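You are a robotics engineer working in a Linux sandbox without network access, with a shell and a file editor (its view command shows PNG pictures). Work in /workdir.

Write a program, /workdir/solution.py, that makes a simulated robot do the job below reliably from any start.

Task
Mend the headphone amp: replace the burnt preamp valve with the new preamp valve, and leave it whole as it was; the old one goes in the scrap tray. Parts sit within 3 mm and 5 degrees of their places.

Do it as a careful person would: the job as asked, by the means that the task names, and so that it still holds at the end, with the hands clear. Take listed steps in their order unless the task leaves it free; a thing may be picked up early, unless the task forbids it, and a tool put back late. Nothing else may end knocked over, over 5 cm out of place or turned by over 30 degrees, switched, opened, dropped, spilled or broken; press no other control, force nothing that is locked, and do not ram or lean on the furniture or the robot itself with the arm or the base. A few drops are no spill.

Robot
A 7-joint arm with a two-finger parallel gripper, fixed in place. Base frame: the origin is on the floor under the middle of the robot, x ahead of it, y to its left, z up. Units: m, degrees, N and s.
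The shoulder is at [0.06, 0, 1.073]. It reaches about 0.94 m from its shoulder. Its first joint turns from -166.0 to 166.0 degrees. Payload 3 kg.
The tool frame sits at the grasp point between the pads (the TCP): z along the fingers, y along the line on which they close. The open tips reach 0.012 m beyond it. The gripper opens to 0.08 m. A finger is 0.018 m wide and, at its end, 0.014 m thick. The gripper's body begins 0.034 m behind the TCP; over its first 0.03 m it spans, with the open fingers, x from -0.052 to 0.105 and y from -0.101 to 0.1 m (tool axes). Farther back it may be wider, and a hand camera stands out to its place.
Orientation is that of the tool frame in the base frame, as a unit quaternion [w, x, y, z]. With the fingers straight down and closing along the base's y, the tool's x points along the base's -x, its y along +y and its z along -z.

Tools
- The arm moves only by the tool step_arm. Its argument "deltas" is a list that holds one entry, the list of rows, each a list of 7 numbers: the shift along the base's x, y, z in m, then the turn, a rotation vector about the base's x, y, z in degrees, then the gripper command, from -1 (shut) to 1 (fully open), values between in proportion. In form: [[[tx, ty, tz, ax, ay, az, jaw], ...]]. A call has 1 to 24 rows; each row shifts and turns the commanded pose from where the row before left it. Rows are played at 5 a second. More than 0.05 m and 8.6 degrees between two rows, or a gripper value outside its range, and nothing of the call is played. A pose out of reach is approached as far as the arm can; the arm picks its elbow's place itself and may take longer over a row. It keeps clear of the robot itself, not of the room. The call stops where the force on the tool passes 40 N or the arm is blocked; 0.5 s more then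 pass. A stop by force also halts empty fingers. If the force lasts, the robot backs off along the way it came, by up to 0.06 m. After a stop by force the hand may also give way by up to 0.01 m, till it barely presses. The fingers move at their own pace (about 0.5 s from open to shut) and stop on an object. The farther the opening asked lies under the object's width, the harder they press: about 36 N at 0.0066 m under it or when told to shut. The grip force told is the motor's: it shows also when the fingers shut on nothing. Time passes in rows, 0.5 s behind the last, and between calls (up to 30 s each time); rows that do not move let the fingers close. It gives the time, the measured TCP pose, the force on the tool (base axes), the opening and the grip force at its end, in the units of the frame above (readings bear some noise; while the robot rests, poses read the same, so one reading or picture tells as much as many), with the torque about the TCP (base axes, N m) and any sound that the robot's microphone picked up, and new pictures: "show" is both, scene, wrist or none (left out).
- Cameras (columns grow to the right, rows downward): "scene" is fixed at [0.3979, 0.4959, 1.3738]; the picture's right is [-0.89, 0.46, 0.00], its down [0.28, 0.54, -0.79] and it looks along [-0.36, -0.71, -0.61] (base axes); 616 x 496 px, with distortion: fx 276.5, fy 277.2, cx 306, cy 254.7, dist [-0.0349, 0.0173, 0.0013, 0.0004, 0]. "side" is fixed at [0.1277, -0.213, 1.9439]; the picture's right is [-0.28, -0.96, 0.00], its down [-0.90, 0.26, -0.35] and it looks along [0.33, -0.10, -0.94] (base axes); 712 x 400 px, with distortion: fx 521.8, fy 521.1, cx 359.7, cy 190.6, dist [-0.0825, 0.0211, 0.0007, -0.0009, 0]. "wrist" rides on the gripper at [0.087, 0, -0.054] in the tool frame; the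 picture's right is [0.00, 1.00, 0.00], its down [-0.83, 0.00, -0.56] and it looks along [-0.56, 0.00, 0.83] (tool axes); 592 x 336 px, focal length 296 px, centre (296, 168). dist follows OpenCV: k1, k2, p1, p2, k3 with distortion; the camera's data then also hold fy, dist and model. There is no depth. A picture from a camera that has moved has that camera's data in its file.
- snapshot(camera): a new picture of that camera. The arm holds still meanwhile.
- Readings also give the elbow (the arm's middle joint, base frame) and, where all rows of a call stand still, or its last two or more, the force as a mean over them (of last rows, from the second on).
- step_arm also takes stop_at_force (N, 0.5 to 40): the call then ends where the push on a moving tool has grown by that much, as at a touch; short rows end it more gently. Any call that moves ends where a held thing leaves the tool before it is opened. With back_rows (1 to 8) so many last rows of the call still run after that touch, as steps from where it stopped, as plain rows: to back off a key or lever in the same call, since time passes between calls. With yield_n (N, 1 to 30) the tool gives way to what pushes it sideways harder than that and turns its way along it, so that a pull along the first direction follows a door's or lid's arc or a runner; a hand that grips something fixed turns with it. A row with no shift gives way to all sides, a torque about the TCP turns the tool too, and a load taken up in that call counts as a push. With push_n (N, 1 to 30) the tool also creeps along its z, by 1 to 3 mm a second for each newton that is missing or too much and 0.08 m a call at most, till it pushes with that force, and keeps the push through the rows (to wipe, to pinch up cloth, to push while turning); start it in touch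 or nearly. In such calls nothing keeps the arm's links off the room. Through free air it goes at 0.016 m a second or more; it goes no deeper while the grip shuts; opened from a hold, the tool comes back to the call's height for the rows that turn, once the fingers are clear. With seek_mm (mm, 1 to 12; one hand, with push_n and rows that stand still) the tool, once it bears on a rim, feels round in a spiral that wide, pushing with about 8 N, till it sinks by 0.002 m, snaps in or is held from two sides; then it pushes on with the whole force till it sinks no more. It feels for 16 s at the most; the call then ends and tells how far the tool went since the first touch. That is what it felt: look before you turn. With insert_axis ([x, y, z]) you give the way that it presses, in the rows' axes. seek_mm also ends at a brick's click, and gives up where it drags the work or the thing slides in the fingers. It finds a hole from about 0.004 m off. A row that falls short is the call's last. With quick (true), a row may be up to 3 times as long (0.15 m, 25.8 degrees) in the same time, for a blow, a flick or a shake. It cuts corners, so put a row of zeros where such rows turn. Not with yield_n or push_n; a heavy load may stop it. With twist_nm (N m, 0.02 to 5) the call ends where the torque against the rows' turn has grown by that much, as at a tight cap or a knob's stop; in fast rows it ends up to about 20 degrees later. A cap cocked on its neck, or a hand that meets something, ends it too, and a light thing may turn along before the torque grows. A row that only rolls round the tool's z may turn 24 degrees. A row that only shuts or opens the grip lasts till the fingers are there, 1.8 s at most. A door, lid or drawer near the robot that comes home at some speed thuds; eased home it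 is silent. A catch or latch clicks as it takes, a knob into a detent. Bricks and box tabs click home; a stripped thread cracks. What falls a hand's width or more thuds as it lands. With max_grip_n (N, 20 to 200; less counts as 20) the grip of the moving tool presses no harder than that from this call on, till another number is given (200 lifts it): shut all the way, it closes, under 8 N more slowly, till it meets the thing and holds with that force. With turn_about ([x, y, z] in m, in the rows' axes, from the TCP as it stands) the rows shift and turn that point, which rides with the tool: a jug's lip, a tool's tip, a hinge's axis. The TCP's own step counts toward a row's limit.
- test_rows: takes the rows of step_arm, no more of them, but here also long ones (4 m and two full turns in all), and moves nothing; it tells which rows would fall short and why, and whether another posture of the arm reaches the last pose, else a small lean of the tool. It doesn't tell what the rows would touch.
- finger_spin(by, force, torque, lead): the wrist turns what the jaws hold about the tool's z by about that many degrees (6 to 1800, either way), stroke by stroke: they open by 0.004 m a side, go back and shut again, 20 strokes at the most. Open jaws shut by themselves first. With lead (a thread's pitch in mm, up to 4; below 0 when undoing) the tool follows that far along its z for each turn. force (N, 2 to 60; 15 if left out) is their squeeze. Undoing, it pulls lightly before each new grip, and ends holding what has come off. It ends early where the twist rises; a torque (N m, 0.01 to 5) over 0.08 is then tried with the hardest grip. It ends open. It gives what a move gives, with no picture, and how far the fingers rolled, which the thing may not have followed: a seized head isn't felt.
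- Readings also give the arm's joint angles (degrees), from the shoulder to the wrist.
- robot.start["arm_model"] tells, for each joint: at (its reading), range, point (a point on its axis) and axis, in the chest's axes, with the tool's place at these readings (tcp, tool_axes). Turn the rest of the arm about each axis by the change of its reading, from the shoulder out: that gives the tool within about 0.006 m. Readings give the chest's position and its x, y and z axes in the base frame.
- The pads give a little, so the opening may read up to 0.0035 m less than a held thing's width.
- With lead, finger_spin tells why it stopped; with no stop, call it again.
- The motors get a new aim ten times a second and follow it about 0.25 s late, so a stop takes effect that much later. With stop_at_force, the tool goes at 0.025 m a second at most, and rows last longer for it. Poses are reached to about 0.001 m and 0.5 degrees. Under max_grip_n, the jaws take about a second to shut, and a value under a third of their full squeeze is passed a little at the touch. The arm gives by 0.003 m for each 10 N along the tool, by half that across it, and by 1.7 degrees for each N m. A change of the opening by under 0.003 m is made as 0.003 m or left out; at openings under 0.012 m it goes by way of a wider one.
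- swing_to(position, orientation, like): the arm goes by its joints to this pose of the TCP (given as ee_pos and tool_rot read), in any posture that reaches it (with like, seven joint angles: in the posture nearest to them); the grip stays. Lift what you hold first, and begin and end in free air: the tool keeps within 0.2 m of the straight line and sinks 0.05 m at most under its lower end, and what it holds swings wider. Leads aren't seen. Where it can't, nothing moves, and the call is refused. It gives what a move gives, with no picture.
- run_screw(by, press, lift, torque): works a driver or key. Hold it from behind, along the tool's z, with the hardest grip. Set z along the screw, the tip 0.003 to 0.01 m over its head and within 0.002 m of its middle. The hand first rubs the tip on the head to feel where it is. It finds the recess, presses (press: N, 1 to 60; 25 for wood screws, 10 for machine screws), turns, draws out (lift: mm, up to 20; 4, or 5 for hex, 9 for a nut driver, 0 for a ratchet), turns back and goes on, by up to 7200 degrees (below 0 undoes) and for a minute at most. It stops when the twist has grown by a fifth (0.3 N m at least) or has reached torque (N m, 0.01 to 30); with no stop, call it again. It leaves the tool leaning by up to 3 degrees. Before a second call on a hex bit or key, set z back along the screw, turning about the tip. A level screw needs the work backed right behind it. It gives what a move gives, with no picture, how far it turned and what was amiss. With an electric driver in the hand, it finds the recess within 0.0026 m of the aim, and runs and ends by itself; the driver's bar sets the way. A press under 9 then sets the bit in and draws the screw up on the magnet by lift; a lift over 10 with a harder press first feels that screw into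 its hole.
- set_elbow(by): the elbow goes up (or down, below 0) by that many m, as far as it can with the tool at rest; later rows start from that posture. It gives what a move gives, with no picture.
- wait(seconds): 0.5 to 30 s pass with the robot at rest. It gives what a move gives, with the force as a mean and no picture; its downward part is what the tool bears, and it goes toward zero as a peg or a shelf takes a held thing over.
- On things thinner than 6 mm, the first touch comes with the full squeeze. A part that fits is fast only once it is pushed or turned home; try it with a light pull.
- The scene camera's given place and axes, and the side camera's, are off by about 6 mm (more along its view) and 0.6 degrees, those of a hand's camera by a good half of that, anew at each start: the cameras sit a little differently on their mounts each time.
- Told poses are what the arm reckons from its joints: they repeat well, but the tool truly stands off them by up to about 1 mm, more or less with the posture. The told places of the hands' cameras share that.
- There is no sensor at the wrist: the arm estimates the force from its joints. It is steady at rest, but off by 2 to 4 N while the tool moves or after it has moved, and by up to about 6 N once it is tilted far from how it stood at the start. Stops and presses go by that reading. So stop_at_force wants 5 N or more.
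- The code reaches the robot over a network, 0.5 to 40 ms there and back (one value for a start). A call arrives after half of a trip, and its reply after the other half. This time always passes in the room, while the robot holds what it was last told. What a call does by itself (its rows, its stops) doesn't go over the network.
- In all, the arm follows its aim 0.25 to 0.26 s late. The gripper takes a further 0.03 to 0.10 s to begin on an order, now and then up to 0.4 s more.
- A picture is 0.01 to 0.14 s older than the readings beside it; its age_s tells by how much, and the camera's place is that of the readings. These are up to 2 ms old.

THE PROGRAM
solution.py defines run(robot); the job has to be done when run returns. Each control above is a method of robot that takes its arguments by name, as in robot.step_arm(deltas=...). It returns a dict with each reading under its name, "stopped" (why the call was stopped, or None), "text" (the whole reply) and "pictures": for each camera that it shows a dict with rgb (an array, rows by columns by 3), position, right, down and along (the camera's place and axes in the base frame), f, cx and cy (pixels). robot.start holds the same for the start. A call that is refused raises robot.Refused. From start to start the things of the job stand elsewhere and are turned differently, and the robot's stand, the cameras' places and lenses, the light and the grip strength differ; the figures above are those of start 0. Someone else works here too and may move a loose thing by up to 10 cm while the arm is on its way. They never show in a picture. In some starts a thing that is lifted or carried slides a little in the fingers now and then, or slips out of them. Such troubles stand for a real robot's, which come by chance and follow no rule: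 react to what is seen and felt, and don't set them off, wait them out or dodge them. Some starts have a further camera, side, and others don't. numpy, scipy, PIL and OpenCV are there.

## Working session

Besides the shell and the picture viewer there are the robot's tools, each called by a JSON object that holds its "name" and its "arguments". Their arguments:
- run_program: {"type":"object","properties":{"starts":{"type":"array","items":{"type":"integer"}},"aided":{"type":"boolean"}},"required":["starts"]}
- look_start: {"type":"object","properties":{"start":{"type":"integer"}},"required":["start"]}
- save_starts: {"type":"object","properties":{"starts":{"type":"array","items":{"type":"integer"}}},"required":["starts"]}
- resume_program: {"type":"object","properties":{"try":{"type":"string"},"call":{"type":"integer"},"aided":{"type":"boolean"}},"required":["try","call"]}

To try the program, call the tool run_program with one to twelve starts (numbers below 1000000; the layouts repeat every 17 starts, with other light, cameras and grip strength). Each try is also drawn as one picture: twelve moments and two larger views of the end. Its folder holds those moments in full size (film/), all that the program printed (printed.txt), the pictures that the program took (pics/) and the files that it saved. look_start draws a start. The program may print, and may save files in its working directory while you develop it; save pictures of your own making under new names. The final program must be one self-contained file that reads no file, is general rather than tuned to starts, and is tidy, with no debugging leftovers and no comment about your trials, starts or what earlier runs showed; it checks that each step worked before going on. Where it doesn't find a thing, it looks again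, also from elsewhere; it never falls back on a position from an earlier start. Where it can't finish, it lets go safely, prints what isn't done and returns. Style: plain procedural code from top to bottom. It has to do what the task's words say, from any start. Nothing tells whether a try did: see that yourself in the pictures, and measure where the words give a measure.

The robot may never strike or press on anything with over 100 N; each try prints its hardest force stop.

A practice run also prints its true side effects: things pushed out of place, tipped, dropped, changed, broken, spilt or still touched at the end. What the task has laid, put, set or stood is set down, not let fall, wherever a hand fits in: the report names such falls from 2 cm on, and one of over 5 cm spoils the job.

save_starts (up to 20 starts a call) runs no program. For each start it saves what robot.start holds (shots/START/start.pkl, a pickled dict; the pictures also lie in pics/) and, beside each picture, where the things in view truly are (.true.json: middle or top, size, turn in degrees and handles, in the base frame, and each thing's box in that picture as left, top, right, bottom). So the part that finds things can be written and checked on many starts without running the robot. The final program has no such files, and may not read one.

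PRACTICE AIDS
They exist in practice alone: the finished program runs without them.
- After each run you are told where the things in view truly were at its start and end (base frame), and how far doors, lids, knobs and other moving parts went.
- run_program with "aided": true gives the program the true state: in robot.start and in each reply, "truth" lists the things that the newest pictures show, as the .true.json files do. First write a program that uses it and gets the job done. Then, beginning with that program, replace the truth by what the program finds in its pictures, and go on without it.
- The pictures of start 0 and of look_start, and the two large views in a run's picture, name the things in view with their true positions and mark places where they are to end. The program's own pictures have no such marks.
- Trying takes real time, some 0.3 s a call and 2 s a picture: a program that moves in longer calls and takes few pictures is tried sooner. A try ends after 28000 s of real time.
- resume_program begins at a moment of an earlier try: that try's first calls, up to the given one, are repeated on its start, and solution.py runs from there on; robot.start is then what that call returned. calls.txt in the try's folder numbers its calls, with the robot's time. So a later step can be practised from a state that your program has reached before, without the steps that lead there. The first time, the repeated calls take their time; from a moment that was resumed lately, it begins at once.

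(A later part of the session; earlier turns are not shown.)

```bash
cd /workdir; cat src/a_models.py src/b_vision.py
```

```text
"""Mend the headphone amp: swap the burnt preamp valve for the new one.

The new valve is first stood up in the holder on its board, so that it can be taken from
above. Then guard and shield are set aside, the burnt valve is laid in the scrap tray, and
new valve, shield and guard go onto the amp. Everything is found with the hand camera, by
matching simple solid models of the parts to colours and edges. Each step is checked by
sight or touch; if a thing has slipped or been moved, it is found again and the next step
is chosen from where everything then is.
"""
import functools
import itertools
import operator

import cv2
import numpy as np
from scipy.spatial import ConvexHull
from scipy.spatial.transform import Rotation

TABLE = 0.74  # height of the bench top
UP = np.array([0.0, 0.0, 1.0])

S = {}       # the robot, its last reading, the camera's mount, the map of the bench
PLACE = {}   # thing -> (frame, pose in it); a frame is "room", "tool" or another thing


class Trouble(Exception):
    """A step did not go as planned; the job is taken up again from a fresh look."""


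# ---------------------------------------------------------------- poses (4 x 4, metres)

inv = np.linalg.inv
first = operator.itemgetter(0)


def unit(v):
    return np.asarray(v, float) / np.linalg.norm(v, axis=-1, keepdims=True)


def pose(shift=(0, 0, 0), turn=(0, 0, 0)):
    """A pose from a position and a rotation vector in degrees."""
    T = np.eye(4)
    T[:3, :3] = cv2.Rodrigues(np.radians(np.array(turn, float)))[0]
    T[:3, 3] = shift
    return T


def yawed(degrees):
    return pose(turn=(0, 0, degrees))


def raised(T, height):
    return pose((0, 0, height)) @ T


def carry(T, points):
    return np.asarray(points) @ T[:3, :3].T + T[:3, 3]


def turn_between(A, B):
    return Rotation.from_matrix(B[:3, :3] @ A[:3, :3].T).as_rotvec(degrees=True)


def close(A, B, distance, degrees):
    return (np.linalg.norm((B - A)[:3, 3]) <= distance
            and np.linalg.norm(turn_between(A, B)) <= degrees)


def heading(v):
    return np.degrees(np.arctan2(v[1], v[0]))


def lean(T):
    """The angle between a pose's z axis and the vertical."""
    return np.degrees(np.arccos(np.clip(T[2, 2], -1, 1)))


def where(name, tool=None):
    """The pose of a thing in the room."""
    if name == "room":
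        return np.eye(4)
    if name == "tool":
        return S["tool"] if tool is None else tool
    frame, T = PLACE[name]
    return where(frame, tool) @ T


def middle(name):
    return carry(where(name), MIDDLE[name])


def turned(name, T, turn):
    """A thing's pose after a turn about its middle."""
    pivot = pose(carry(T, MIDDLE[name]))
    return pivot @ pose(turn=turn) @ inv(pivot) @ T


def over_bench(name):
    """The height of a thing's lowest point over the bench."""
    return carry(where(name), POINTS[name])[:, 2].min() - TABLE


def riding_on(name):
    """A thing and all that sits on it."""
    return [name] + [n for n, (frame, _) in PLACE.items() if frame == name]


def held():
    return next(iter(riding_on("tool")[1:]), None)


def doubt(name):
    """Mark a thing, and the light things that lie loose near it, for a fresh look."""
    S["unsure"] |= {name} | {n for n in riding_on("room")[1:]
                             if n != "amp" and np.linalg.norm((middle(n) - middle(name))[:2]) < 0.1}


# ---------------------------------------------------------------- the parts (millimetres)

MOUNT = pose((0.0866, 0, -0.0536), (0, -34.21, 0)) @ yawed(90)  # the hand camera, as told


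def block(x, y, z, rounding=0):
    corners = np.array(list(itertools.product(
        *[(min(side) + rounding, max(side) - rounding) for side in (x, y, z)])), float)
    if not rounding:
        return corners
    ball = unit([v for v in itertools.product(range(3), repeat=3) if max(v) == 2])
    return np.vstack([c + rounding * ball * np.sign(c - corners.mean(0)) for c in corners])


def lathe(profile, x=0, y=0, sides=24):
    """A round body about an upright axis, from (height, radius) pairs."""
    a = np.arange(sides) * 2 * np.pi / sides
    return np.vstack([np.c_[x + r * np.cos(a), y + r * np.sin(a), np.full(sides, z)]
                      for z, r in profile])


def drum(bottom, top, radius, x=0, y=0):
    return lathe([(bottom, radius), (top, radius)], x, y)


def bar(y, z):
    return lathe([(-84.5, 1.7), (84.5, 1.7)], y, z, 12)[:, [2, 0, 1]]


def solid(paint, points):
    """The convex hull of the points, with its planes and edges, in metres."""
    points = points / 1000
    hull = ConvexHull(points)
    normals = hull.equations[:, :3]
    edges = np.array([[*np.delete(face, k), i, j]
                      for i, face in enumerate(hull.simplices)
                      for k, j in enumerate(hull.neighbors[i])
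                      if j > i and normals[i] @ normals[j] < 0.9999])
    centre = points.mean(0)
    return dict(paint=paint, ends=points[edges[:, :2]], sides=normals[edges[:, 2:]],
                planes=np.unique(hull.equations.round(7), axis=0), points=points,
                centre=centre, radius=np.linalg.norm(points - centre, axis=1).max())


def valve(body, cap):
    return [("black", lathe([(0, 2.2), (2.5, 3.9), (8, 3.9)])), ("black", drum(8, 18.1, 10.6)),
            (body, drum(18.1, 40.7, 10.2)), (cap, lathe([(40.7, 10.2), (48.5, 10.2), (55.5, 7.5)]))]


def shapes():
    """Each thing stands on z = 0. The amp's origin is under its preamp socket, y to its back."""
    amp = [("brass", block((-99.6, 99.6), (-38.8, 91), (4.5, 49.9), 2)),
           ("blue", drum(50, 85.3, 11.6, 0, 68)),
           ("knob", drum(-50.8, -38.8, 11.4, 68.2, 26.6)[:, [0, 2, 1]]),
           ("china", drum(50, 59, 12.2)), ("bore", drum(58, 59.05, 4.2))]
    guard = [("black", bar(0, 88.1)), ("handle", block((-21.6, 21.6), (-5.8, 5.8), (90, 111), 2))]
    board = [("ply", block((-41, 41), (-41, 41), (0, 6))),
             ("table", drum(6, 18, 14.1)), ("hole", drum(17, 18.05, 4.2))]
    tray = [("red", block((-52, 52), (-47, 47), (0, 4)))]
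    for s in (-1, 1):
        amp += [("walnut", block((s * 99.6, s * 107.3), (-39.2, 91.5), (3.7, 51.1))),
                ("black", block((s * 36.3, s * 87.8), (46.4, 85.7), (45, 92), 6.2)),
                ("chrome", block((s * 80.7, s * 89.8), (-31.7, 31.7), (50, 57))),
                ("china", drum(50, 58.6, 12.2, s * 52)), ("black", drum(58.6, 68.8, 13, s * 52)),
                ("glass", drum(68.8, 108, 13.1, s * 52)),
                ("chrome", lathe([(108, 13.1), (113.8, 13.1), (122.5, 9.6)], s * 52)),
                ("chrome", drum(122.5, 127, 1.5, s * 52))]
        guard += [("black", block((s * 84.5, s * 87.7), (-27.9, 27.9), (0, 91.9)))]
        guard += [("black", bar(s * 25, 21.9 + 22.1 * k)) for k in range(4)]
        board += [("table", block((s * 41, s * 45), (-45, 45), (0, 9))),
                  ("table", block((-41, 41), (s * 41, s * 45), (0, 9)))]
        tray += [("red", block((s * 51, s * 54.5), (-46, 46), (3, 24.2))),
                 ("red", block((-51, 51), (s * 46, s * 49.5), (3, 24.2)))]
    shield = [("mirror", drum(0, 65.9, 15.6)), ("lid", drum(65.9, 66, 15.6)),
              ("bore", drum(65, 66.05, 7.1)), ("bore", drum(-0.05, 1, 14))]
    pad = block((-11, 11), (-2, 17), (-12, 13))
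    finger = [("finger", pad),
              ("finger", np.vstack([pad[pad[:, 2] < 0], block((-13, 13), (0, 30), (-40, -30))]))]
    tip = block((-9.5, 9.5), (0, 14), (-12, 12))
    jaw = [("finger", tip),
           ("finger", np.vstack([tip[tip[:, 2] < 0], block((-11, 11), (0, 30), (-40, -30))]))]
    hand = [("hand", block((-36, 36), (-106, 106), (-100, -33))),
            ("hand", block((-55, -32), (-17, 17), (-80, -43))),
            ("hand", block((-45, 45), (-94, 94), (-162, -100))), ("hand", drum(-295, -100, 58)),
            ("hand", carry(pose(1000 * MOUNT[:3, 3], (0, -34, 0)), block(*[(-16, 16)] * 3)))]
    return dict(amp=amp, guard=guard, shield=shield, board=board, tray=tray,
                finger=finger, jaw=jaw, hand=hand, wrist=[("hand", drum(-135, 135, 58))],
                new=valve("glass", "chrome"), old=valve("soot", "white"))


MODEL = {name: [solid(*part) for part in parts] for name, parts in shapes().items()}
POINTS = {name: np.vstack([s["points"] for s in model]) for name, model in MODEL.items()}
MIDDLE = {name: (p.min(0) + p.max(0)) / 2 for name, p in POINTS.items()}
TITLE = dict(amp="amp", guard="valve guard", shield="valve shield", board="valve board",
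             tray="scrap tray", new="new valve", old="burnt valve")

# Height of each part's foot over the bench when it is home on the amp, or in the board's holder.
SEAT = dict(guard=0.05, shield=0.05, old=0.051, new=0.051)
HOLDER = pose((0, 0, 0.010))
HOMES = {name: [("amp", pose((0, 0, SEAT[name])))] for name in SEAT}
HOMES["new"].append(("board", HOLDER))
# The lift out of its seat that frees a part toward the amp's front.
HEADROOM = dict(guard=0.072, shield=0.072, old=0.016, new=0.016)

FIXTURES = ("amp", "tray", "board")
COVERS = ("guard", "shield")
VALVES = ("old", "new")
ROUND = ("shield", *VALVES)


def resting(name, tilt=(0, 0, 0), level=TABLE):
    """The pose of a thing that is tilted so and rests on a level top, its middle over the origin."""
    T = pose(turn=tilt)
    x, y, _ = carry(T, MIDDLE[name])
    return pose((-x, -y, level - min(carry(T, POINTS[name])[:, 2].min(), 0))) @ T


# How each thing may be found, and after how many degrees of turning it looks the same again.
STANCES = {name: [(resting(name), symmetry)] for name, symmetry in zip(FIXTURES, (360, 180, 90))}
STANCES.update({name: [(resting(name, (0, tilt, 0), TABLE + level), 360 if tilt else 10)
                       for tilt in (0, 90) for level in (0.002, 0.05)] for name in ROUND})
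STANCES["shield"].append((resting("shield", (0, 180, 0)), 10))

# Colours relative to the bench, as logarithms of (brightness, red/green, green/blue): mean, spread.
COLOUR = dict(
    table=((0, 0, 0), (0.4, 0.055, 0.11)), brass=((0, -0.17, -0.14), (0.45, 0.05, 0.09)),
    black=((-0.9, -0.2, -0.32), (0.38, 0.07, 0.1)), blue=((-0.57, -0.36, -0.8), (0.45, 0.11, 0.22)),
    walnut=((-0.55, 0.05, -0.07), (0.3, 0.07, 0.12)), knob=((-0.7, -0.08, -0.19), (0.3, 0.08, 0.12)),
    handle=((-0.4, 0.06, -0.06), (0.35, 0.09, 0.12)), glass=((-0.35, -0.21, -0.3), (0.28, 0.06, 0.1)),
    chrome=((-0.35, -0.17, -0.27), (0.5, 0.09, 0.14)), lid=((0.1, -0.21, -0.29), (0.45, 0.06, 0.09)),
    hole=((-0.9, 0.02, -0.03), (0.45, 0.15, 0.18)), bore=((-0.95, -0.1, -0.13), (0.5, 0.13, 0.17)),
    ply=((0.25, -0.13, -0.13), (0.25, 0.04, 0.06)), red=((-0.5, 0.7, -0.3), (0.45, 0.25, 0.1)),
    china=((0.2, -0.19, -0.25), (0.35, 0.05, 0.08)), white=((0.35, -0.19, -0.25), (0.35, 0.07, 0.1)),
    soot=((-0.9, -0.03, -0.03), (0.4, 0.1, 0.15)))
TO_TONES = np.array([[1 / 3, 1 / 3, 1 / 3], [1, -1, 0], [0, 1, -1]])
LOG_RGB = {paint: inv(TO_TONES) @ mean for paint, (mean, _) in COLOUR.items()}


# ---------------------------------------------------------------- pictures and models

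# How far a fit may move a thing along, and turn it about, the axes of its frame (mm, degrees).
ON_BENCH = (30, 30, 0.03, 0.003, 0.003, 20)
FREE = (15, 15, 5, 10, 10, 20)
IN_FINGERS = (0.2, 0.02, 0.6, 0.01, 0.4, 0.01)
MOUNT_SLACK = (2, 2, 3, 0.2, 0.2, 0.2)


def camera(view):
    return view["tool"] @ S["mount"]


def project(view, cam, points):
    q = carry(inv(cam), points)
    return q[..., :2] / np.maximum(q[..., 2:], 1e-3) * view["f"] + view["centre"]


def rays(view, pixels):
    along = np.c_[(pixels - view["centre"]) / view["f"], np.ones(len(pixels))]
    return unit(along) @ camera(view)[:3, :3].T


def sample(image, pixels):
    """Values of an image at an array of pixel positions; 0 outside of it."""
    grid = pixels.reshape(len(pixels), -1, 2).astype(np.float32)
    return cv2.remap(image, grid, None, cv2.INTER_LINEAR).reshape(pixels.shape[:-1] + image.shape[2:])


def scene(view, names):
    """Models and poses of these things, and of the fingers, when the picture was taken."""
    fingers = [view["tool"] @ yawed(a) @ pose((0, view["gap"] / 2, 0)) for a in (0, 180)]
    return ([(MODEL[n], where(n, view["tool"])) for n in names]
            + [(MODEL["finger"], T) for T in fingers])


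def cast(bodies, eye, directions):
    """Distance to, and paint of, what each ray meets first."""
    depth = np.full(len(directions), np.inf)
    paint = np.full(len(directions), "table", dtype="U8")
    for model, T in bodies:
        origin, d = carry(inv(T), eye), directions @ T[:3, :3]
        for s in model:
            m = s["centre"] - origin
            near = np.flatnonzero(m @ m - (d @ m) ** 2 < s["radius"] ** 2)
            if len(near):
                slope = d[near] @ s["planes"][:, :3].T + 1e-12
                t = -(s["planes"] @ [*origin, 1]) / slope
                enter = np.where(slope < 0, t, 0).max(1)
                hit = (enter < np.where(slope > 0, t, np.inf).min(1)) & (enter < depth[near])
                depth[near[hit]], paint[near[hit]] = enter[hit], s["paint"]
    return depth, paint


def outline(view, name):
    """Points on the visible borders between the paints of a thing and of what sits on it.

    Gives the points in the room, the borders' normals in the picture and the paints either side.
    """
    cam = camera(view)
    eye = cam[:3, 3]
    points, tangents = [], []
    for model, T in scene(view, riding_on(name))[:-2]:
        for s in model:
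            facing = np.einsum("ekj,ej->ek", s["sides"], carry(inv(T), eye) - s["ends"][:, 0]) > 0
            sharp = (s["sides"][:, 0] * s["sides"][:, 1]).sum(1) < 0.5
            ends = carry(T, s["ends"][(facing[:, 0] != facing[:, 1]) | (facing.all(1) & sharp)])
            spans = np.diff(project(view, cam, ends), axis=1)[:, 0]
            length = np.linalg.norm(spans, axis=1).clip(0, 900)
            marks = np.arange(1, length.sum(), 1 if s["radius"] < 0.008 else 2.5)
            i = np.searchsorted(length.cumsum(), marks)
            back = (length.cumsum()[i] - marks) / length[i]
            points.append(ends[i, 1] - back[:, None] * (ends[i, 1] - ends[i, 0]))
            tangents.append(unit(ends[i, 1] - ends[i, 0]))
    points, tangents = np.vstack(points), np.vstack(tangents)
    pixels = project(view, cam, points)
    inside = ((pixels > 4) & (pixels < np.array(view["rgb"].shape[1::-1]) - 5)).all(1)
    points, tangents, pixels = points[inside], tangents[inside], pixels[inside]
    normals = unit(project(view, cam, points + 1e-4 * tangents) - pixels)[:, ::-1] * [1, -1]
    depth, paint = cast(scene(view, PLACE), eye,
                        rays(view, np.vstack([pixels - normals, pixels + normals, pixels])))
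    depth, paint = depth.reshape(3, -1), paint.reshape(3, -1)
    seen = ((depth[2] > np.linalg.norm(points - eye, axis=1) - 0.0015)
            & (paint != "finger").all(0) & (paint[0] != paint[1]))
    return points[seen], normals[seen], paint[:2, seen]


def find_edges(view, pixels, normals, paints, reach):
    """For each outline point, the offset along its normal to the matching edge, and its weight."""
< truncated lines 345-365 >
...one]) / min(reach, 4)) ** 2)).argmax(1)
    a, b, c = left[rows, best], centre[rows, best], right[rows, best]
    between = 0.25 * np.clip((a - c) / np.minimum(a - 2 * b + c, -1e-6), -1, 1)
    return offsets[best] + between, (peaks[rows, best] > 0) * np.clip((b - 0.05) / 0.2, 0, 1)


def fit(name, views, slack, reaches, calibrate=False):
    """Move a thing (and the camera's mount) till its outline lies on the pictures' edges.

    Returns the share of the outline that is borne out.
    """
    frame, start = PLACE[name]
    pivot, mount = pose(carry(start, MIDDLE[name])), S["mount"]
    slack = np.array(slack + (MOUNT_SLACK if calibrate else ()), float)
    if name in ROUND and lean(start) < 30:
        slack[5] = 0.01

    def placed(x):
        return pivot @ pose(x[:3] / 1000, x[3:6]) @ inv(pivot) @ start

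    def mounted(x):
        return mount @ pose(x[6:9] / 1000, x[9:]) if calibrate else mount

    def misses(x):
        found = []
        for view, own, target, normals, _ in matches:
            points = carry(where(frame, view["tool"]) @ placed(x), own)
            pixels = project(view, view["tool"] @ mounted(x), points)
            found.append(((pixels - target) * normals).sum(1))
        return np.concatenate(found)

    x, stiffness = np.zeros(len(slack)), np.diag(slack ** -2.0)
    for reach in reaches:
        matches = []
        for view in views:
            points, normals, paints = outline(view, name)
            if len(points) > 10:
                pixels = project(view, camera(view), points)
                offsets, weights = find_edges(view, pixels, normals, paints, reach)
                matches.append((view, carry(inv(where(name, view["tool"])), points),
                                pixels + offsets[:, None] * normals, normals, weights))
        if not matches:
            return 0.0
        weights = np.concatenate([m[-1] for m in matches])
        for scale in (reach, reach / 2, reach / 3):
            miss = misses(x)
            J = np.column_stack([(misses(x + 0.01 * e) - miss) / 0.01 for e in np.eye(len(x))])
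            weighted = J.T * (weights / (1 + (miss / scale) ** 2))
            x = x - np.linalg.solve(weighted @ J + stiffness, weighted @ miss + stiffness @ x)
        PLACE[name], S["mount"] = (frame, placed(x)), mounted(x)
    return float(np.mean(weights * (np.abs(misses(x)) < 1.2)))


# ---------------------------------------------------------------- searching by colour

def tones(rgb):
    return (np.log(cv2.GaussianBlur(rgb, (0, 0), 0.8) + 8) @ TO_TONES.T).astype(np.float32)


def learn_bench_colour(views):
    """The bench is the commonest wooden colour in the pictures."""
    pixels = np.vstack([view["tones"][::4, ::4].reshape(-1, 3) for view in views])
    colour = np.array([4.6, 0.33, 0.46])
    for _ in range(12):
        weights = np.exp(-0.5 * (((pixels - colour) / (0.35, 0.05, 0.08)) ** 2).sum(1))
        colour = weights @ pixels / weights.sum()
    S["bench colour"] = colour


def likeness(colours, paint):
    """How much each colour looks like this paint (0 to 1)."""
    mean, spread = COLOUR[paint]
    return np.exp(-0.35 * (((colours - S["bench colour"] - mean) / spread) ** 2).sum(-1))


def colour_match(name, views):
    """How well a thing's paints agree with the pictures where it is thought to be (0 to 1)."""
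    found = {}
    for view in views:
        pixels = project(view, camera(view), carry(where(name, view["tool"]), POINTS[name]))
        low, high = np.clip([pixels.min(0), pixels.max(0)], 1, np.array(view["rgb"].shape[1::-1]) - 2)
        pixels = np.stack(np.meshgrid(*np.linspace(low, high, 50).T), -1).reshape(-1, 2)
        eye, directions = camera(view)[:3, 3], rays(view, pixels)
        depth, paints = cast(scene(view, PLACE), eye, directions)
        own = np.isfinite(depth) & (cast(scene(view, [name])[:1], eye, directions)[0] <= depth)
        if lean(where(name, view["tool"])) > 30:  # bright metal takes its colour from what it faces
            paints = np.select([paints == "lid", paints == "mirror"], ["mirror", "chrome"], paints)
        for paint in set(paints[own]) & set(COLOUR):
            colours = sample(view["tones"], pixels[own & (paints == paint)])
            found.setdefault(paint, []).extend(likeness(colours, paint))
    shares = [np.mean(like) + 0.02 for like in found.values() if len(like) > 20]
    return float(np.exp(np.mean(np.log(shares)))) if shares else 0.0


def backdrop(view, names):
    """Per pixel: how well the bench explains it, how well these things do, and if it is in view."""
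    height, width = view["rgb"].shape[:2]
    grid = np.stack(np.meshgrid(np.arange(1, width, 3), np.arange(1, height, 3)), -1)
    depth, paints = cast(scene(view, names), camera(view)[:3, 3], rays(view, grid.reshape(-1, 2)))
    depth, paints = [a.reshape(grid.shape[:2]).repeat(3, 0).repeat(3, 1) for a in (depth, paints)]
    depth, paints = [np.pad(a, (0, 2), "edge")[:height, :width] for a in (depth, paints)]
    bench = likeness(view["tones"], "table")
    things = np.isfinite(depth).astype(float)
    for paint in set(paints[np.isfinite(depth)]) & set(COLOUR) - {"table"}:
        things[paints == paint] = likeness(view["tones"][paints == paint], paint)
    in_view = cv2.erode((depth > 0.12).astype(np.float32), np.ones((9, 9)))
    return bench, things, in_view


def plan_grid(centre, radius, step):
    axis = np.arange(-radius, radius, step)
    return np.stack(np.meshgrid(centre[0] + axis, centre[1] + axis, indexing="ij"), -1)


def on_plane(view, image, grid, height):
    """A picture as it falls on a level plane."""
    points = np.dstack([grid, np.full(grid.shape[:2], height)])
    return sample(image.astype(np.float32), project(view, camera(view), points))


def spread_out(points, count):
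    """Some of the points, as far from each other as can be."""
    chosen, distance = [], np.linalg.norm(points - points.mean(0), axis=1)
    for _ in range(count):
        chosen.append(points[distance.argmax()])
        distance = np.minimum(distance, np.linalg.norm(points - chosen[-1], axis=1))
    return np.array(chosen)


def stencil(name, stance):
    """Points where each paint of a thing shows from above, and points on and around the whole."""
    bodies = [(MODEL[n], stance @ inv(where(name)) @ where(n)) for n in riding_on(name)]
    corners = carry(stance, POINTS[name])
    spots = np.linspace(corners.min(0) - 0.011, corners.max(0) + 0.011, 80)
    spots = np.stack(np.meshgrid(spots[:, 0], spots[:, 1], corners[:, 2].min()), -1).reshape(-1, 3)
    eye = corners.mean(0) + 5 * UP
    directions = unit(spots - eye)
    depth, paints = cast(bodies, eye, directions)
    hit = np.isfinite(depth)
    spots[hit] = eye + directions[hit] * depth[hit, None]
    paints[paints == "mirror"] = "lid"
    areas = {paint: paints == paint for paint in sorted(set(paints[hit]) - {"table"})}
    areas.update(whole=paints != "table", around=~hit)
    cores = {key: cv2.erode(area.reshape(80, 80).astype(np.uint8), np.ones((3, 3))).ravel() > 0
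             for key, area in areas.items()}
    return {key: spread_out(spots[core], 24 if key in COLOUR else 60)
            for key, core in cores.items() if core.sum() > 12}


def distinct(poses, count):
    """The first few of these poses that differ from each other."""
    found = []
    for T in poses:
        if len(found) < count and not any(close(T, F, 0.015, 25) for F in found):
            found.append(T)
    return found


def overlap(views):
    """How many of these pictures should show a place."""
    return 1 if views is S["survey"] else len(views)


def search(name, views, centre, radius, count):
    """The poses near the centre at which the thing's colours match best, in any of its stances."""
    extent = np.ptp(POINTS[name], axis=0).max()
    step = 0.004 if extent > 0.1 or radius > 0.3 else 0.0025
    pad = int(extent / step) + 8
    grid = plan_grid(centre, radius + pad * step, step)
    size = len(grid) - 2 * pad
    ground = relief(set(FIXTURES) - {name}) + (0 if name in FIXTURES else 9 * ~bench_top())
    ground = ground[cells(grid[pad:-pad, pad:-pad].reshape(-1, 2))].reshape(size, size)
    backdrops = [backdrop(view, [n for n in PLACE if n not in riding_on(name)]) for view in views]

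    @functools.cache
    def picture(key, k):
        bench, things, in_view = backdrops[k]
        if key in COLOUR:
            like = likeness(views[k]["tones"], key) * (1 - 0.8 * things)
        else:
            explained = np.maximum(bench, things)
            like = explained if key == "around" else (1 - explained) ** 2
        return np.dstack([like * in_view, in_view])

    @functools.cache
    def layer(key, height):
        seen = np.array([on_plane(view, picture(key, k), grid, height) for k, view in enumerate(views)])
        total = seen.sum(0)
        return seen.max(0) if key == "around" else total / np.maximum(total[..., 1:], overlap(views))

    poses = []
    for stance, symmetry in STANCES[name]:
        spots, peaks = stencil(name, stance), []
        buried = ground > carry(stance, MIDDLE[name])[2]
        for yaw in range(0, symmetry, 10):
            score = -99.0 * buried
            for key, points in spots.items():
                offsets = np.rint(carry(yawed(yaw), points)[:, :2] / step).astype(int) + pad
                mean = sum(layer(key, round(z / 0.006) * 0.006)[i:i + size, j:j + size]
                           for (i, j), z in zip(offsets, points[:, 2])) / len(points)
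                like = (mean[..., 0] + 0.02) / (0.6 * mean[..., 1] + 0.4)
                score += np.log(like) / (len(spots) - 2 if key in COLOUR else 1)
            tops = np.argwhere(score == cv2.dilate(score, np.ones((9, 9))))
            for i, j in tops[np.argsort(-score[tuple(tops.T)])[:count]]:
                peaks.append((score[i, j], pose((*grid[i + pad, j + pad], 0)) @ yawed(yaw) @ stance))
        poses += distinct([T for _, T in sorted(peaks, key=first, reverse=True)], count)
    return poses


def search_bars(name, views, centre, radius, count):
    """The poses near the centre, tilted any way, in which the guard's bars lie on thin black lines."""
    bars = [np.linspace(s["centre"] - (0.08, 0, 0), s["centre"] + (0.08, 0, 0), 7)
            for s in MODEL[name] if np.ptp(s["points"][:, 0]) > 0.1]
    ends = list(itertools.product((-0.086, 0.086), (-0.024, 0, 0.024), (0.004, 0.032, 0.06, 0.088)))
    own = np.vstack(bars + ends) - MIDDLE[name]
    blacks = []
    for view in views:
        bench, things, in_view = backdrop(view, set(PLACE) - {name})
        unexplained = (1 - bench) * (1 - things) * in_view
        blacks.append(np.float32(likeness(view["tones"], "black") * unexplained))

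    def turns(x):
        return Rotation.from_euler("xyz", x[..., 3:], degrees=True)

    def merit(x, blur):
        axes = turns(x).as_matrix().transpose(0, 2, 1)
        points = own @ axes + x[:, None, :3]
        total = -20 * (TABLE - points[..., 2].min(1)).clip(0) - (axes[:, 2, 2] < -0.3)
        for view, black in zip(views, blacks):
            fine, coarse = [cv2.GaussianBlur(black, (0, 0), b) for b in (blur, 3 * blur + 3)]
            total += sample(fine - coarse, project(view, camera(view), points)).mean(1)
        return total

    grid = plan_grid(centre, radius, 0.01)
    dark = sum(on_plane(view, cv2.blur(black, (25, 25)), grid, TABLE + 0.04)
               for view, black in zip(views, blacks))
    spots = grid.reshape(-1, 2)
    odds = dark.ravel().clip(0, 0.6) ** 2 * bench_top()[cells(spots)] + 1e-9
    chance = np.random.default_rng(0)
    x = np.c_[chance.choice(spots, 30000, p=odds / odds.sum()),
              chance.uniform((TABLE + 0.025, -105, -4, 0), (TABLE + 0.07, 105, 4, 180), (30000, 4))]
    x[::2, 2] += SEAT[name] * (relief(["amp"])[cells(x[::2])] > 0)
    for blur in np.geomspace(4, 1, 24):
        x = x[np.argsort(-merit(x, blur))[:int(100 * blur)]]
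        jitter = chance.normal(size=(len(x), 16, 6)) * (0.0012, 0.0012, 0.0012, 2.5, 0.6, 1)
        tries = x[:, None] + jitter * blur
        tries[:, 0], tries[:, 1] = x, x + (0, 0, 0, 180, 0, 0)
        x = tries[np.arange(len(x)), merit(tries.reshape(-1, 6), blur).reshape(len(x), -1).argmax(1)]
    return distinct([pose(best[:3], turns(best).as_rotvec(degrees=True)) @ pose(-MIDDLE[name])
                     for best in x[np.argsort(-merit(x, 1))]], 2 * count)


def agreement(name, views, slack, reaches=(9, 6, 4, 2, 2), calibrate=False):
    """Fit a thing to the pictures and tell how well edges and colours then agree (0 to 1)."""
    return fit(name, views, slack, reaches, calibrate) * colour_match(name, views) ** 0.5


def exposure(name, views):
    """The share of a thing's corners that the pictures show, hidden by no other thing."""
    points, free = carry(where(name), POINTS[name]), []
    for view in views:
        cam = camera(view)
        sights = points - cam[:3, 3]
        depth, _ = cast(scene(view, set(PLACE) - set(riding_on(name))), cam[:3, 3], unit(sights))
        pictured = (np.abs(project(view, cam, points) - view["centre"]) < view["centre"]).all(1)
        free.extend((depth > np.linalg.norm(sights, axis=1) - 0.003)[pictured])
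    return sum(free) / max(len(free), overlap(views) * len(points))


def weigh(name, views, T):
    """The agreement that a thing reaches when fitted from this pose, and the pose that it comes to.

    A pose inside a fixture or the other valve counts for nothing, one hidden or afloat for little.
    """
    PLACE[name] = ("room", T)
    score = agreement(name, views, ON_BENCH if name in FIXTURES else FREE)
    score *= min(1, exposure(name, views) / 0.7)
    valves = [n for n in VALVES if name in VALVES and n not in S["unsure"]]
    solids = [(n, where(n)) for n in (*FIXTURES, *valves) if n != name]
    if middle(name)[2] < TABLE + 0.005 or distance_to(solids, middle(name)[None], 0) < 0:
        return 0, where(name)
    afloat = max(0, distance_to(solids, carry(where(name), POINTS[name]), over_bench(name)))
    return score * np.exp(-(afloat / 0.02) ** 2), raised(where(name), max(0, -over_bench(name)))


def polish(name, views, score, T):
    """The best agreement and pose among a fit and new fits from that pose turned a little each way."""
    for turn in np.kron(np.eye(3)[::-1], [[10], [-10]]) if name not in FIXTURES else ():
        score, T = max((score, T), weigh(name, views, turned(name, T, turn)), key=first)
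    return score, T


def recognise(name, views, centre, radius, count=5):
    """Agreements and poses near the centre that may explain the pictures, the best first."""
    poses = (search_bars if name == "guard" else search)(name, views, centre, radius, count)
    scored = [weigh(name, views, T) for T in poses]
    best = max(scored, key=first)[1]
    scored += [weigh(name, views, turned(name, best, (0, 0, turn))) for turn in (90, 180, 270)]
    return sorted(scored, key=first, reverse=True)
```

```bash
cd /workdir; cat src/c_arm.py
```

```text
# ---------------------------------------------------------------- the arm

CRUISE = 1.05  # height at which the empty hand crosses the bench
SLOW_BELOW = 0.92  # height from which on it feels its way down
CELL = 0.005   # of the plan of the bench


def note(reply):
    w, *xyz = reply["tool_rot"]
    S["tool"] = pose(reply["ee_pos"], Rotation.from_quat([*xyz, w]).as_rotvec(degrees=True))
    S["gap"] = reply["finger_gap"]
    return reply


def forward(joints):
    """The tool's pose at these joint angles, with each joint's axis and place."""
    arm, T = S["arm"], pose(S["chest"])
    axes, points = [], []
    for axis, point, angle in zip(arm["axis"], arm["point"], joints - arm["at"]):
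        axes.append(T[:3, :3] @ axis)
        points.append(carry(T, point))
        link = pose(turn=axis * angle)
        link[:3, 3] = point - link[:3, :3] @ point
        T = T @ link
    tool = pose(arm["tcp"])
    tool[:3, :3] = arm["tool_axes"].T
    return T @ tool, np.array(axes), np.array(points)


def posture(T):
    """The elbow-up joint angles for a pose of the tool, and their least distance from a stop."""
    limits = S["arm"]["range"]
    joints = np.array([heading(T[:3, 3] - S["shoulder"]), 20, 0, 115, 0, 45, 0])
    twist = Rotation.from_matrix(forward(joints)[0][:3, :3].T @ T[:3, :3]).as_quat()
    joints[6] = 2 * heading(twist[[3, 2]])
    for _ in range(40):
        now, axes, points = forward(joints)
        error = np.r_[(T - now)[:3, 3], 0.3 * np.radians(turn_between(now, T))]
        J = np.vstack([np.cross(axes, now[:3, 3] - points).T, 0.3 * axes.T])
        J[:, 2] = 0
        change = J.T @ np.linalg.solve(J @ J.T + 1e-4 * np.eye(6), error)
        joints += np.degrees(change / max(1, np.abs(change).max() / 0.4))
        if np.linalg.norm(error) < 0.001:
            joints[6] = (joints[6] - limits[6].mean() + 180) % 360 - 180 + limits[6].mean()
            return joints, np.minimum(joints - limits[:, 0], limits[:, 1] - joints).min()
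    return joints, 0


def wrist_angle(T):
    return posture(T)[0][6]


def play(rows, **options):
    """Play rows of the arm; tells why they were stopped, if they were."""
    for i in range(0, len(rows), 24):
        reply = note(S["robot"].step_arm(deltas=[rows[i:i + 24]], **options))
        if reply["stopped"]:
            return reply["stopped"]
    return None


def still(count):
    return [[0, 0, 0, 0, 0, 0, S["jaw"]]] * count


def glide(*path, step=0.04, **options):
    """Move the tool in straight lines through these poses."""
    rows = []
    for A, B in zip((S["tool"],) + path, path):
        shift, turn = (B - A)[:3, 3], turn_between(A, B)
        count = int(max(np.linalg.norm(shift) / step, np.linalg.norm(turn) / 7)) + 1
        rows += [[*map(float, np.r_[shift, turn] / count), S["jaw"]]] * count
    return play(rows, **options)


def set_jaws(opening):
    S["jaw"] = float(np.clip(opening / 0.04 - 1, -1, 1))
    play(still(3), max_grip_n=30)


def at_cruise(T):
    return raised(T, max(0, CRUISE - T[2, 3]))


def route(goal, *vias):
    """Poses on the straight way to the goal, which turn as the joints would, clear of their stops."""
    start, end = posture(S["tool"])[0], posture(goal)[0]
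    corners = np.array([S["tool"][:3, 3], *vias, goal[:3, 3]])
    way = np.r_[0, np.linalg.norm(np.diff(corners, axis=0), axis=1).cumsum()]
    path = []
    for share in np.linspace(0, 1, int(max(way[-1] / 0.015, np.abs(end - start).max() / 5)) + 2):
        path.append(forward(start + share * (end - start))[0])
        path[-1][:3, 3] = [np.interp(share * way[-1], way, line) for line in corners.T]
    return path


def detour(start, end, heights):
    """The point by way of which the held thing passes over the least that stands on the bench."""
    unhandy = np.abs(np.linalg.norm(S["plan"] - S["shoulder"][:2], axis=2) - 0.6) > 0.2
    risk = cv2.dilate(heights, disc(0.05 if held() == "guard" else 0.01)) - TABLE + unhandy
    spots = plan_grid((0, 0), 0.3, 0.03).reshape(-1, 2)
    vias = (start + end) / 2 + np.c_[spots, np.zeros(len(spots))]
    cost = sum(np.linalg.norm(vias - tip, axis=1) * (0.02 + risk[cells(tip + share * (vias - tip))])
               for tip in (start, end) for share in np.linspace(0, 1, 20))
    return vias[np.argmin(cost + 1e-3 * np.linalg.norm(spots, axis=1))]


def travel(goal):
    """Rise, swing over into the elbow-up posture for the goal, and come down; an empty hand opens."""
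    there = at_cruise(goal)
    stopped = glide(at_cruise(S["tool"])) if S["tool"][2, 3] < CRUISE - 0.005 else None
    if not stopped:
        *xyz, w = Rotation.from_matrix(there[:3, :3]).as_quat().tolist()
        try:
            stopped = note(S["robot"].swing_to(position=there[:3, 3].tolist(), orientation=[w, *xyz],
                                               like=posture(there)[0].tolist()))["stopped"]
        except S["robot"].Refused:
            stopped = glide(*route(there))
    if not held():
        S["jaw"] = 1.0
    check_arrival(goal, stopped or glide(goal))


def ferry(goal, over_deck=False):
    """Carry the held thing to over a pose of the tool, no higher than it takes to clear the rest.

    The way between the socket and the amp's front is level, and is known to clear the amp.
    """
    heights = skyline([held()] + riding_on("amp") * over_deck)
    path = route(goal) if over_deck else route(goal, detour(S["tool"][:3, 3], goal[:3, 3], heights))
    swept = [wires(wrist_at(T) + hand_at(T, S["gap"]) + [(held(), where(held(), T))]) for T in path]
    lifts = np.array([0.02 + np.max(heights[cells(p)] - p[:, 2]) for p in swept])
    no_lower = slice(None) if over_deck else [0, -1]
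    lifts[no_lower] = lifts[no_lower].clip(0)
    levels, steps = lifts + [T[2, 3] for T in path], np.arange(len(path))
    levels = np.max(levels - 0.015 * (np.abs(steps - steps[:, None]) - 1).clip(0), axis=1)
    path = [raised(T, z - T[2, 3]) for T, z in zip(path, levels)]
    check_arrival(path[-1], glide(*path, step=0.022))


def check_arrival(goal, stopped):
    check_hold()
    if stopped:
        raise Trouble(f"the arm was {stopped}")
    if not close(S["tool"], goal, 0.01, 4):
        raise Trouble("the arm fell short")


def check_hold():
    """If what was held has left the fingers, note where that happened."""
    name = held()
    if name and S["gap"] < S["width"] - 0.006:
        PLACE[name] = ("room", where(name))
        doubt(name)
        raise Trouble(f"the {TITLE[name]} slipped out of the fingers")


# ---------------------------------------------------------------- room to move

def wire(model):
    """Points along the edges of a model."""
    return np.vstack([np.linspace(a, b, int(np.linalg.norm(b - a) / s["radius"] * 10) + 2)
                      for s in model for a, b in s["ends"]])


WIRE = {name: wire(MODEL[name]) for name in ("wrist", "hand", "jaw", *SEAT)}


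def hand_at(tool, opening):
    return [("hand", tool)] + [("jaw", tool @ yawed(a) @ pose((0, opening / 2, 0))) for a in (0, 180)]


def wrist_at(tool):
    _, axes, points = forward(posture(tool)[0])
    return [("wrist", pose(points[5], Rotation.align_vectors(axes[5], UP)[0].as_rotvec(degrees=True)))]


def wires(bodies):
    return np.vstack([carry(T, WIRE[name]) for name, T in bodies])


def distance_to(bodies, points, limit):
    """The least distance from points to bodies (below 0 inside one), up to a limit."""
    for name, T in bodies:
        own = carry(inv(T), points)
        own = own[((own > POINTS[name].min(0) - limit) & (own < POINTS[name].max(0) + limit)).all(1)]
        for s in MODEL[name] if len(own) else ():
            near = own[np.linalg.norm(own - s["centre"], axis=1) < s["radius"] + limit]
            if len(near):
                limit = min(limit, (near @ s["planes"][:, :3].T + s["planes"][:, 3]).max(1).min())
    return limit


def chart(views):
    """Add to the plan of the bench where it has been seen, and where seen bare."""
    for view in views:
        bench, _, in_view = backdrop(view, riding_on("tool")[1:])
        seen = on_plane(view, np.dstack([bench * in_view, in_view]), S["plan"], TABLE)
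        S["chart"] = np.maximum(S["chart"], seen)
    bare, seen = np.moveaxis(cv2.blur(S["chart"], (3, 3)), 2, 0)
    S["bare"] = bare > 0.4
    S["blocked"] = cv2.morphologyEx(((seen > 0.5) & ~S["bare"]).astype(np.uint8),
                                    cv2.MORPH_OPEN, np.ones((27, 27)))


def cells(points):
    """The rows and columns of the plan's cells under these points."""
    indices = np.rint((points[:, :2] - S["plan"][0, 0]) / CELL).astype(int)
    return tuple(indices.clip(0, len(S["plan"]) - 1).T)


def disc(radius):
    return cv2.getStructuringElement(cv2.MORPH_ELLIPSE, (2 * round(radius / CELL) + 1,) * 2)


def relief(names):
    """Per cell of the plan, the height that these things reach there, or 0."""
    heights = np.zeros(S["plan"].shape[:2], np.float32)
    for name in names:
        for s in MODEL[name]:
            points = carry(where(name), s["points"])
            rim = cv2.convexHull(np.int32(cells(points)[::-1]).T.copy())
            heights = np.maximum(heights, cv2.fillConvexPoly(0 * heights, rim, points[:, 2].max()))
    return heights


def beside_work(points):
    """How far points lie outside the sector, seen from the shoulder, in which the fixtures stand."""
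    spokes = np.moveaxis(points[..., :2] - S["shoulder"][:2], -1, 0)
    bearings = [heading(middle(fixture) - S["shoulder"]) for fixture in FIXTURES]
    outside = heading(spokes) - np.clip(heading(spokes), min(bearings), max(bearings))
    return np.hypot(*spokes) * np.radians(np.abs(outside))


def bench_top():
    """The cells of the plan that may lie on the bench, and not on furniture next to it."""
    wide = cv2.morphologyEx(np.uint8(S["bare"]), cv2.MORPH_OPEN, disc(0.02)) | (relief(FIXTURES) > 0)
    return (cv2.morphologyEx(wide, cv2.MORPH_CLOSE, disc(0.04)) > 0) & (beside_work(S["plan"]) < 0.28)


def skyline(apart_from):
    """Per cell of the plan, the height to keep above; what is neither known nor bare counts 12 cm."""
    unknown = cv2.dilate(relief(PLACE), disc(0.06)) == 0
    strange = cv2.morphologyEx(np.uint8(unknown & ~S["bare"]), cv2.MORPH_OPEN, disc(0.01))
    heights = np.maximum(relief(set(PLACE) - set(apart_from)), TABLE + np.where(strange, 0.12, 0.012))
    return cv2.dilate(heights, disc(0.015))


def overhang(points):
    """The share of these points that lie low over something large that is not the bare bench."""
    off_amp = np.linalg.norm(points[:, :2] - middle("amp")[:2], axis=1) > 0.2
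    return np.mean(S["blocked"][cells(points)] * (points[:, 2] < CRUISE - 0.03) * off_amp)


def room_around(parts, apart_from, wanted):
    """The least gap, up to 4 cm, from parts of the arm to bench and things; 0 if less than wanted."""
    points = wires(parts)
    others = [(n, where(n)) for n in PLACE if n not in (apart_from, held())]
    room = min(points[:, 2].min() - TABLE, 0.04)
    if room > wanted:
        room = distance_to(others, points, room)
    if room > wanted:
        room = distance_to(parts, np.vstack([carry(T, POINTS[n]) for n, T in others]), room)
    return room * (room > wanted)


def awkwardness(tool, opening, apart_from=None, wanted=0.0015):
    """A cost for coming down to a pose of the hand; infinite if it would touch or is out of reach."""
    parts = hand_at(tool, opening)
    room = room_around(parts, apart_from, wanted)
    margin = min(posture(T)[1] for T in (tool, at_cruise(tool))) if room else 0
    way_down = [("hand", raised(tool, height)) for height in (0.02, 0.05)]
    if margin < 10 or not room_around(way_down + wrist_at(tool), apart_from, 0.005):
        return np.inf
    bumps = sum(np.linalg.norm((B - tool)[:2, 3]) < 0.02 and np.linalg.norm(turn_between(B, tool)) < 25
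                for B in S["bumps"])
    return 0.008 / room + 30 / margin + 30 * overhang(wires(parts)) + 5 * bumps
```

```bash
cd /workdir; cat src/d_look.py
```

```text
# ---------------------------------------------------------------- looking

# The agreement with close pictures from which on a thing counts as found.
CONVINCING = dict(amp=0.4, tray=0.4, board=0.5, guard=0.35, shield=0.33, new=0.37, old=0.3)


def photograph():
    picture = note(S["robot"].step_arm(deltas=[still(2)], show="wrist"))["pictures"]["wrist"]
    axes = np.column_stack([picture[key] for key in ("right", "down", "along")])
    tool, rgb = S["tool"].copy(), picture["rgb"].astype(np.float32)
    tool[:3, :3] = Rotation.from_matrix(axes @ MOUNT[:3, :3].T).as_matrix()
    return dict(rgb=rgb, tones=tones(rgb), tool=tool, gap=S["gap"], f=picture["f"],
                centre=np.array([picture["cx"], picture["cy"]]) - 0.5)


def aimed(target, distance, bearing, dip):
    """The pose of the tool whose camera looks at the target along this bearing and dip."""
    cam = pose(target) @ yawed(bearing) @ pose(turn=(0, 90 + dip, 0)) @ pose((0, 0, -distance))
    return cam @ yawed(90) @ inv(MOUNT)


def pictures_from(stations):
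    views = []
    for tool in stations:
        travel(tool)
        views.append(photograph())
    return views


def survey(shift=0):
    """Pictures of the whole bench from high up."""
    bearings = sorted(np.arange(-54, 55, 27) + shift, reverse=bool(S["tool"][1, 3] > 0))
    foot = S["shoulder"] * (1, 1, 0)
    spots = [foot + carry(yawed(b), (0.65 - shift / 300, 0, TABLE)) for b in bearings]
    S["survey"] = pictures_from([aimed(spot, 0.52, b, 75) for spot, b in zip(spots, bearings)])
    if "bench colour" not in S:
        learn_bench_colour(S["survey"])
    chart(S["survey"])


def close_views(target, count, distance):
    """Pictures of a place from bearings far apart; with no distance given, from cruising height."""
    stations = []
    for bearing in range(0, 360, 20):
        highest = (CRUISE + 0.055 - target[2]) / np.sin(np.radians(60))
        for far in np.linspace(distance, highest, 4) if distance and not held() else [highest]:
            tool = aimed(target, far, bearing, 60)
            cost = awkwardness(tool, 0.08, wanted=0.03)
            if cost < 2.5 and beside_work((tool @ MOUNT)[:3, 3]) < 0.28:
                stations.append((cost + 5 * far, bearing, tool))
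                break
    if len(stations) < count:
        return []

    def demerit(choice):
        apart = np.radians([a[1] - b[1] for a, b in itertools.combinations(choice, 2)])
        alike = 1 / (0.05 + np.sin(apart / 2) ** 2) + 2 * np.cos(apart) ** 2
        return sum(map(first, choice)) + alike.sum()

    chosen = [tool for _, _, tool in min(itertools.combinations(stations, count), key=demerit)]
    views = pictures_from(sorted(chosen, key=wrist_angle, reverse=bool(wrist_angle(S["tool"]) > -45)))
    chart(views)
    return views


def calibrate(views):
    """Find how the camera sits on the hand, from pictures of the amp from afar and from near."""
    if agreement("amp", views, ON_BENCH, (9, 7, 5, 3, 2, 2), True) > CONVINCING["amp"]:
        views = views + close_views(middle("amp"), 4, 0.23)
        if agreement("amp", views, ON_BENCH, (5, 3, 2, 2, 2), True) > CONVINCING["amp"]:
            return True
    S["mount"] = MOUNT
    return False


def best_match(name, views):
    """The best agreement and pose of a thing where it is thought to be or, if that is poor, nearby."""
    aim = middle(name)
    best = polish(name, views, *weigh(name, views, where(name)))
    if best[0] < CONVINCING[name] + 0.15:
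        rivals = [weigh(name, views, where(frame) @ home) for frame, home in HOMES.get(name, ())]
        rivals += recognise(name, views, aim, 0.16 if name in FIXTURES else 0.25)
        best = max(best, polish(name, views, *max(rivals, key=first)), key=first)
    return best


def examine(name, trusted):
    """Look where a thing is thought to be, and round about; tells whether it was found.

    The hand only goes low for a look at a place where the thing has been seen.
    """
    uncalibrated = S["mount"] is MOUNT
    for _ in range(4):
        aim = middle(name)
        views = close_views(aim, 2 if name in FIXTURES and not uncalibrated else 3,
                            0.24 if trusted and name not in FIXTURES else None)
        if not views:
            return False
        score, T = best_match(name, views)
        PLACE[name] = ("room", T)
        centred = np.linalg.norm(middle(name) - aim) < 0.05
        if centred and uncalibrated:
            return calibrate(views)
        if score < CONVINCING[name] * (1 if centred else 0.4):
            return False
        if centred and (trusted or name in FIXTURES):
            return True
        trusted = score > CONVINCING[name]
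    return False


def guesses(name):
    """Where to look for a thing, near first and then everywhere, and whether it is likely there."""
    known = bool(PLACE[name][1][:3, 3].any())
    centre, radius = (middle(name), 0.5) if known else (S["shoulder"] + (0.45, 0, 0), 0.8)
    if known:
        yield where(name), True
    elif name == "new":
        yield recognise(name, S["survey"], middle("board"), 0.16)[0][1], True
    tried = []
    for shift in (None, 9, -9)[known:]:
        if shift is not None:
            survey(shift)
        found = recognise(name, S["survey"], centre, radius, 8)
        least = 0.7 * max(found[0][0], CONVINCING[name] * (name in FIXTURES))
        for score, T in found:
            if score > least and all(np.linalg.norm((T - F)[:3, 3]) > 0.08 for F in tried):
                tried.append(T)
                yield T, False


def sits(name, home):
    """Whether a part is at this pose, but for turns that leave it looking the same."""
    off = inv(home) @ where(name)
    twist = np.degrees(abs(off[1, 0])) if name == "guard" else 0
    shift = np.linalg.norm(carry(off, MIDDLE[name]) - MIDDLE[name])
    return shift < 0.002 and max(lean(off), twist) < 3.5


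def locate(name):
    """Find a thing afresh, and note what it sits on or in."""
    before, across = PLACE[name], where(name)[:3, 0]
    for T, trusted in guesses(name):
        PLACE[name] = ("room", T)
        if examine(name, trusted):
            break
    else:
        PLACE[name] = before
        raise Trouble(f"the {TITLE[name]} is not to be found")
    S["unsure"].remove(name)
    if name == "guard" and where(name)[:3, 0] @ across < 0:
        PLACE[name] = ("room", where(name) @ yawed(180))
    for frame, home in HOMES.get(name, ()):
        if sits(name, where(frame) @ home):
            PLACE[name] = (frame, home)
    in_tray = inv(where("tray")) @ where(name)
    if name == "old" and (np.abs(carry(in_tray, MIDDLE[name])) < (0.048, 0.043, 0.035)).all():
        PLACE[name] = ("tray", in_tray)


def still_there(name, view):
    """Check a thing against a last picture before the hand goes down, and refine its place."""
    before = PLACE[name]
    score = agreement(name, [view], ON_BENCH, (6, 4, 2, 2))
    if score < 0.7 * CONVINCING[name] or np.linalg.norm((PLACE[name][1] - before[1])[:3, 3]) > 0.005:
        PLACE[name] = before
        doubt(name)
        raise Trouble(f"the {TITLE[name]} is not where it was")


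def check_in_fingers(name, view):
    """Find how the held thing sits in the fingers: as it was gripped, or slid down or swung round."""
    gripped = PLACE[name][1]
    down = -view["tool"][2, :3]
    scored = []
    for drop, swing in itertools.product((0, 0.005, 0.01, 0.015), (0, -4, 4, -8, 8, -14, 14)):
        PLACE[name] = ("tool", pose(down * (drop, 0, drop), (0, swing, 0)) @ gripped)
        score = agreement(name, [view], IN_FINGERS)
        scored.append((score - 0.1 * bool(scored) - 0.003 * abs(swing) - 3 * drop, PLACE[name]))
        if scored[0][0] > 0.55:
            break
    PLACE[name] = max(scored, key=first)[1]
```

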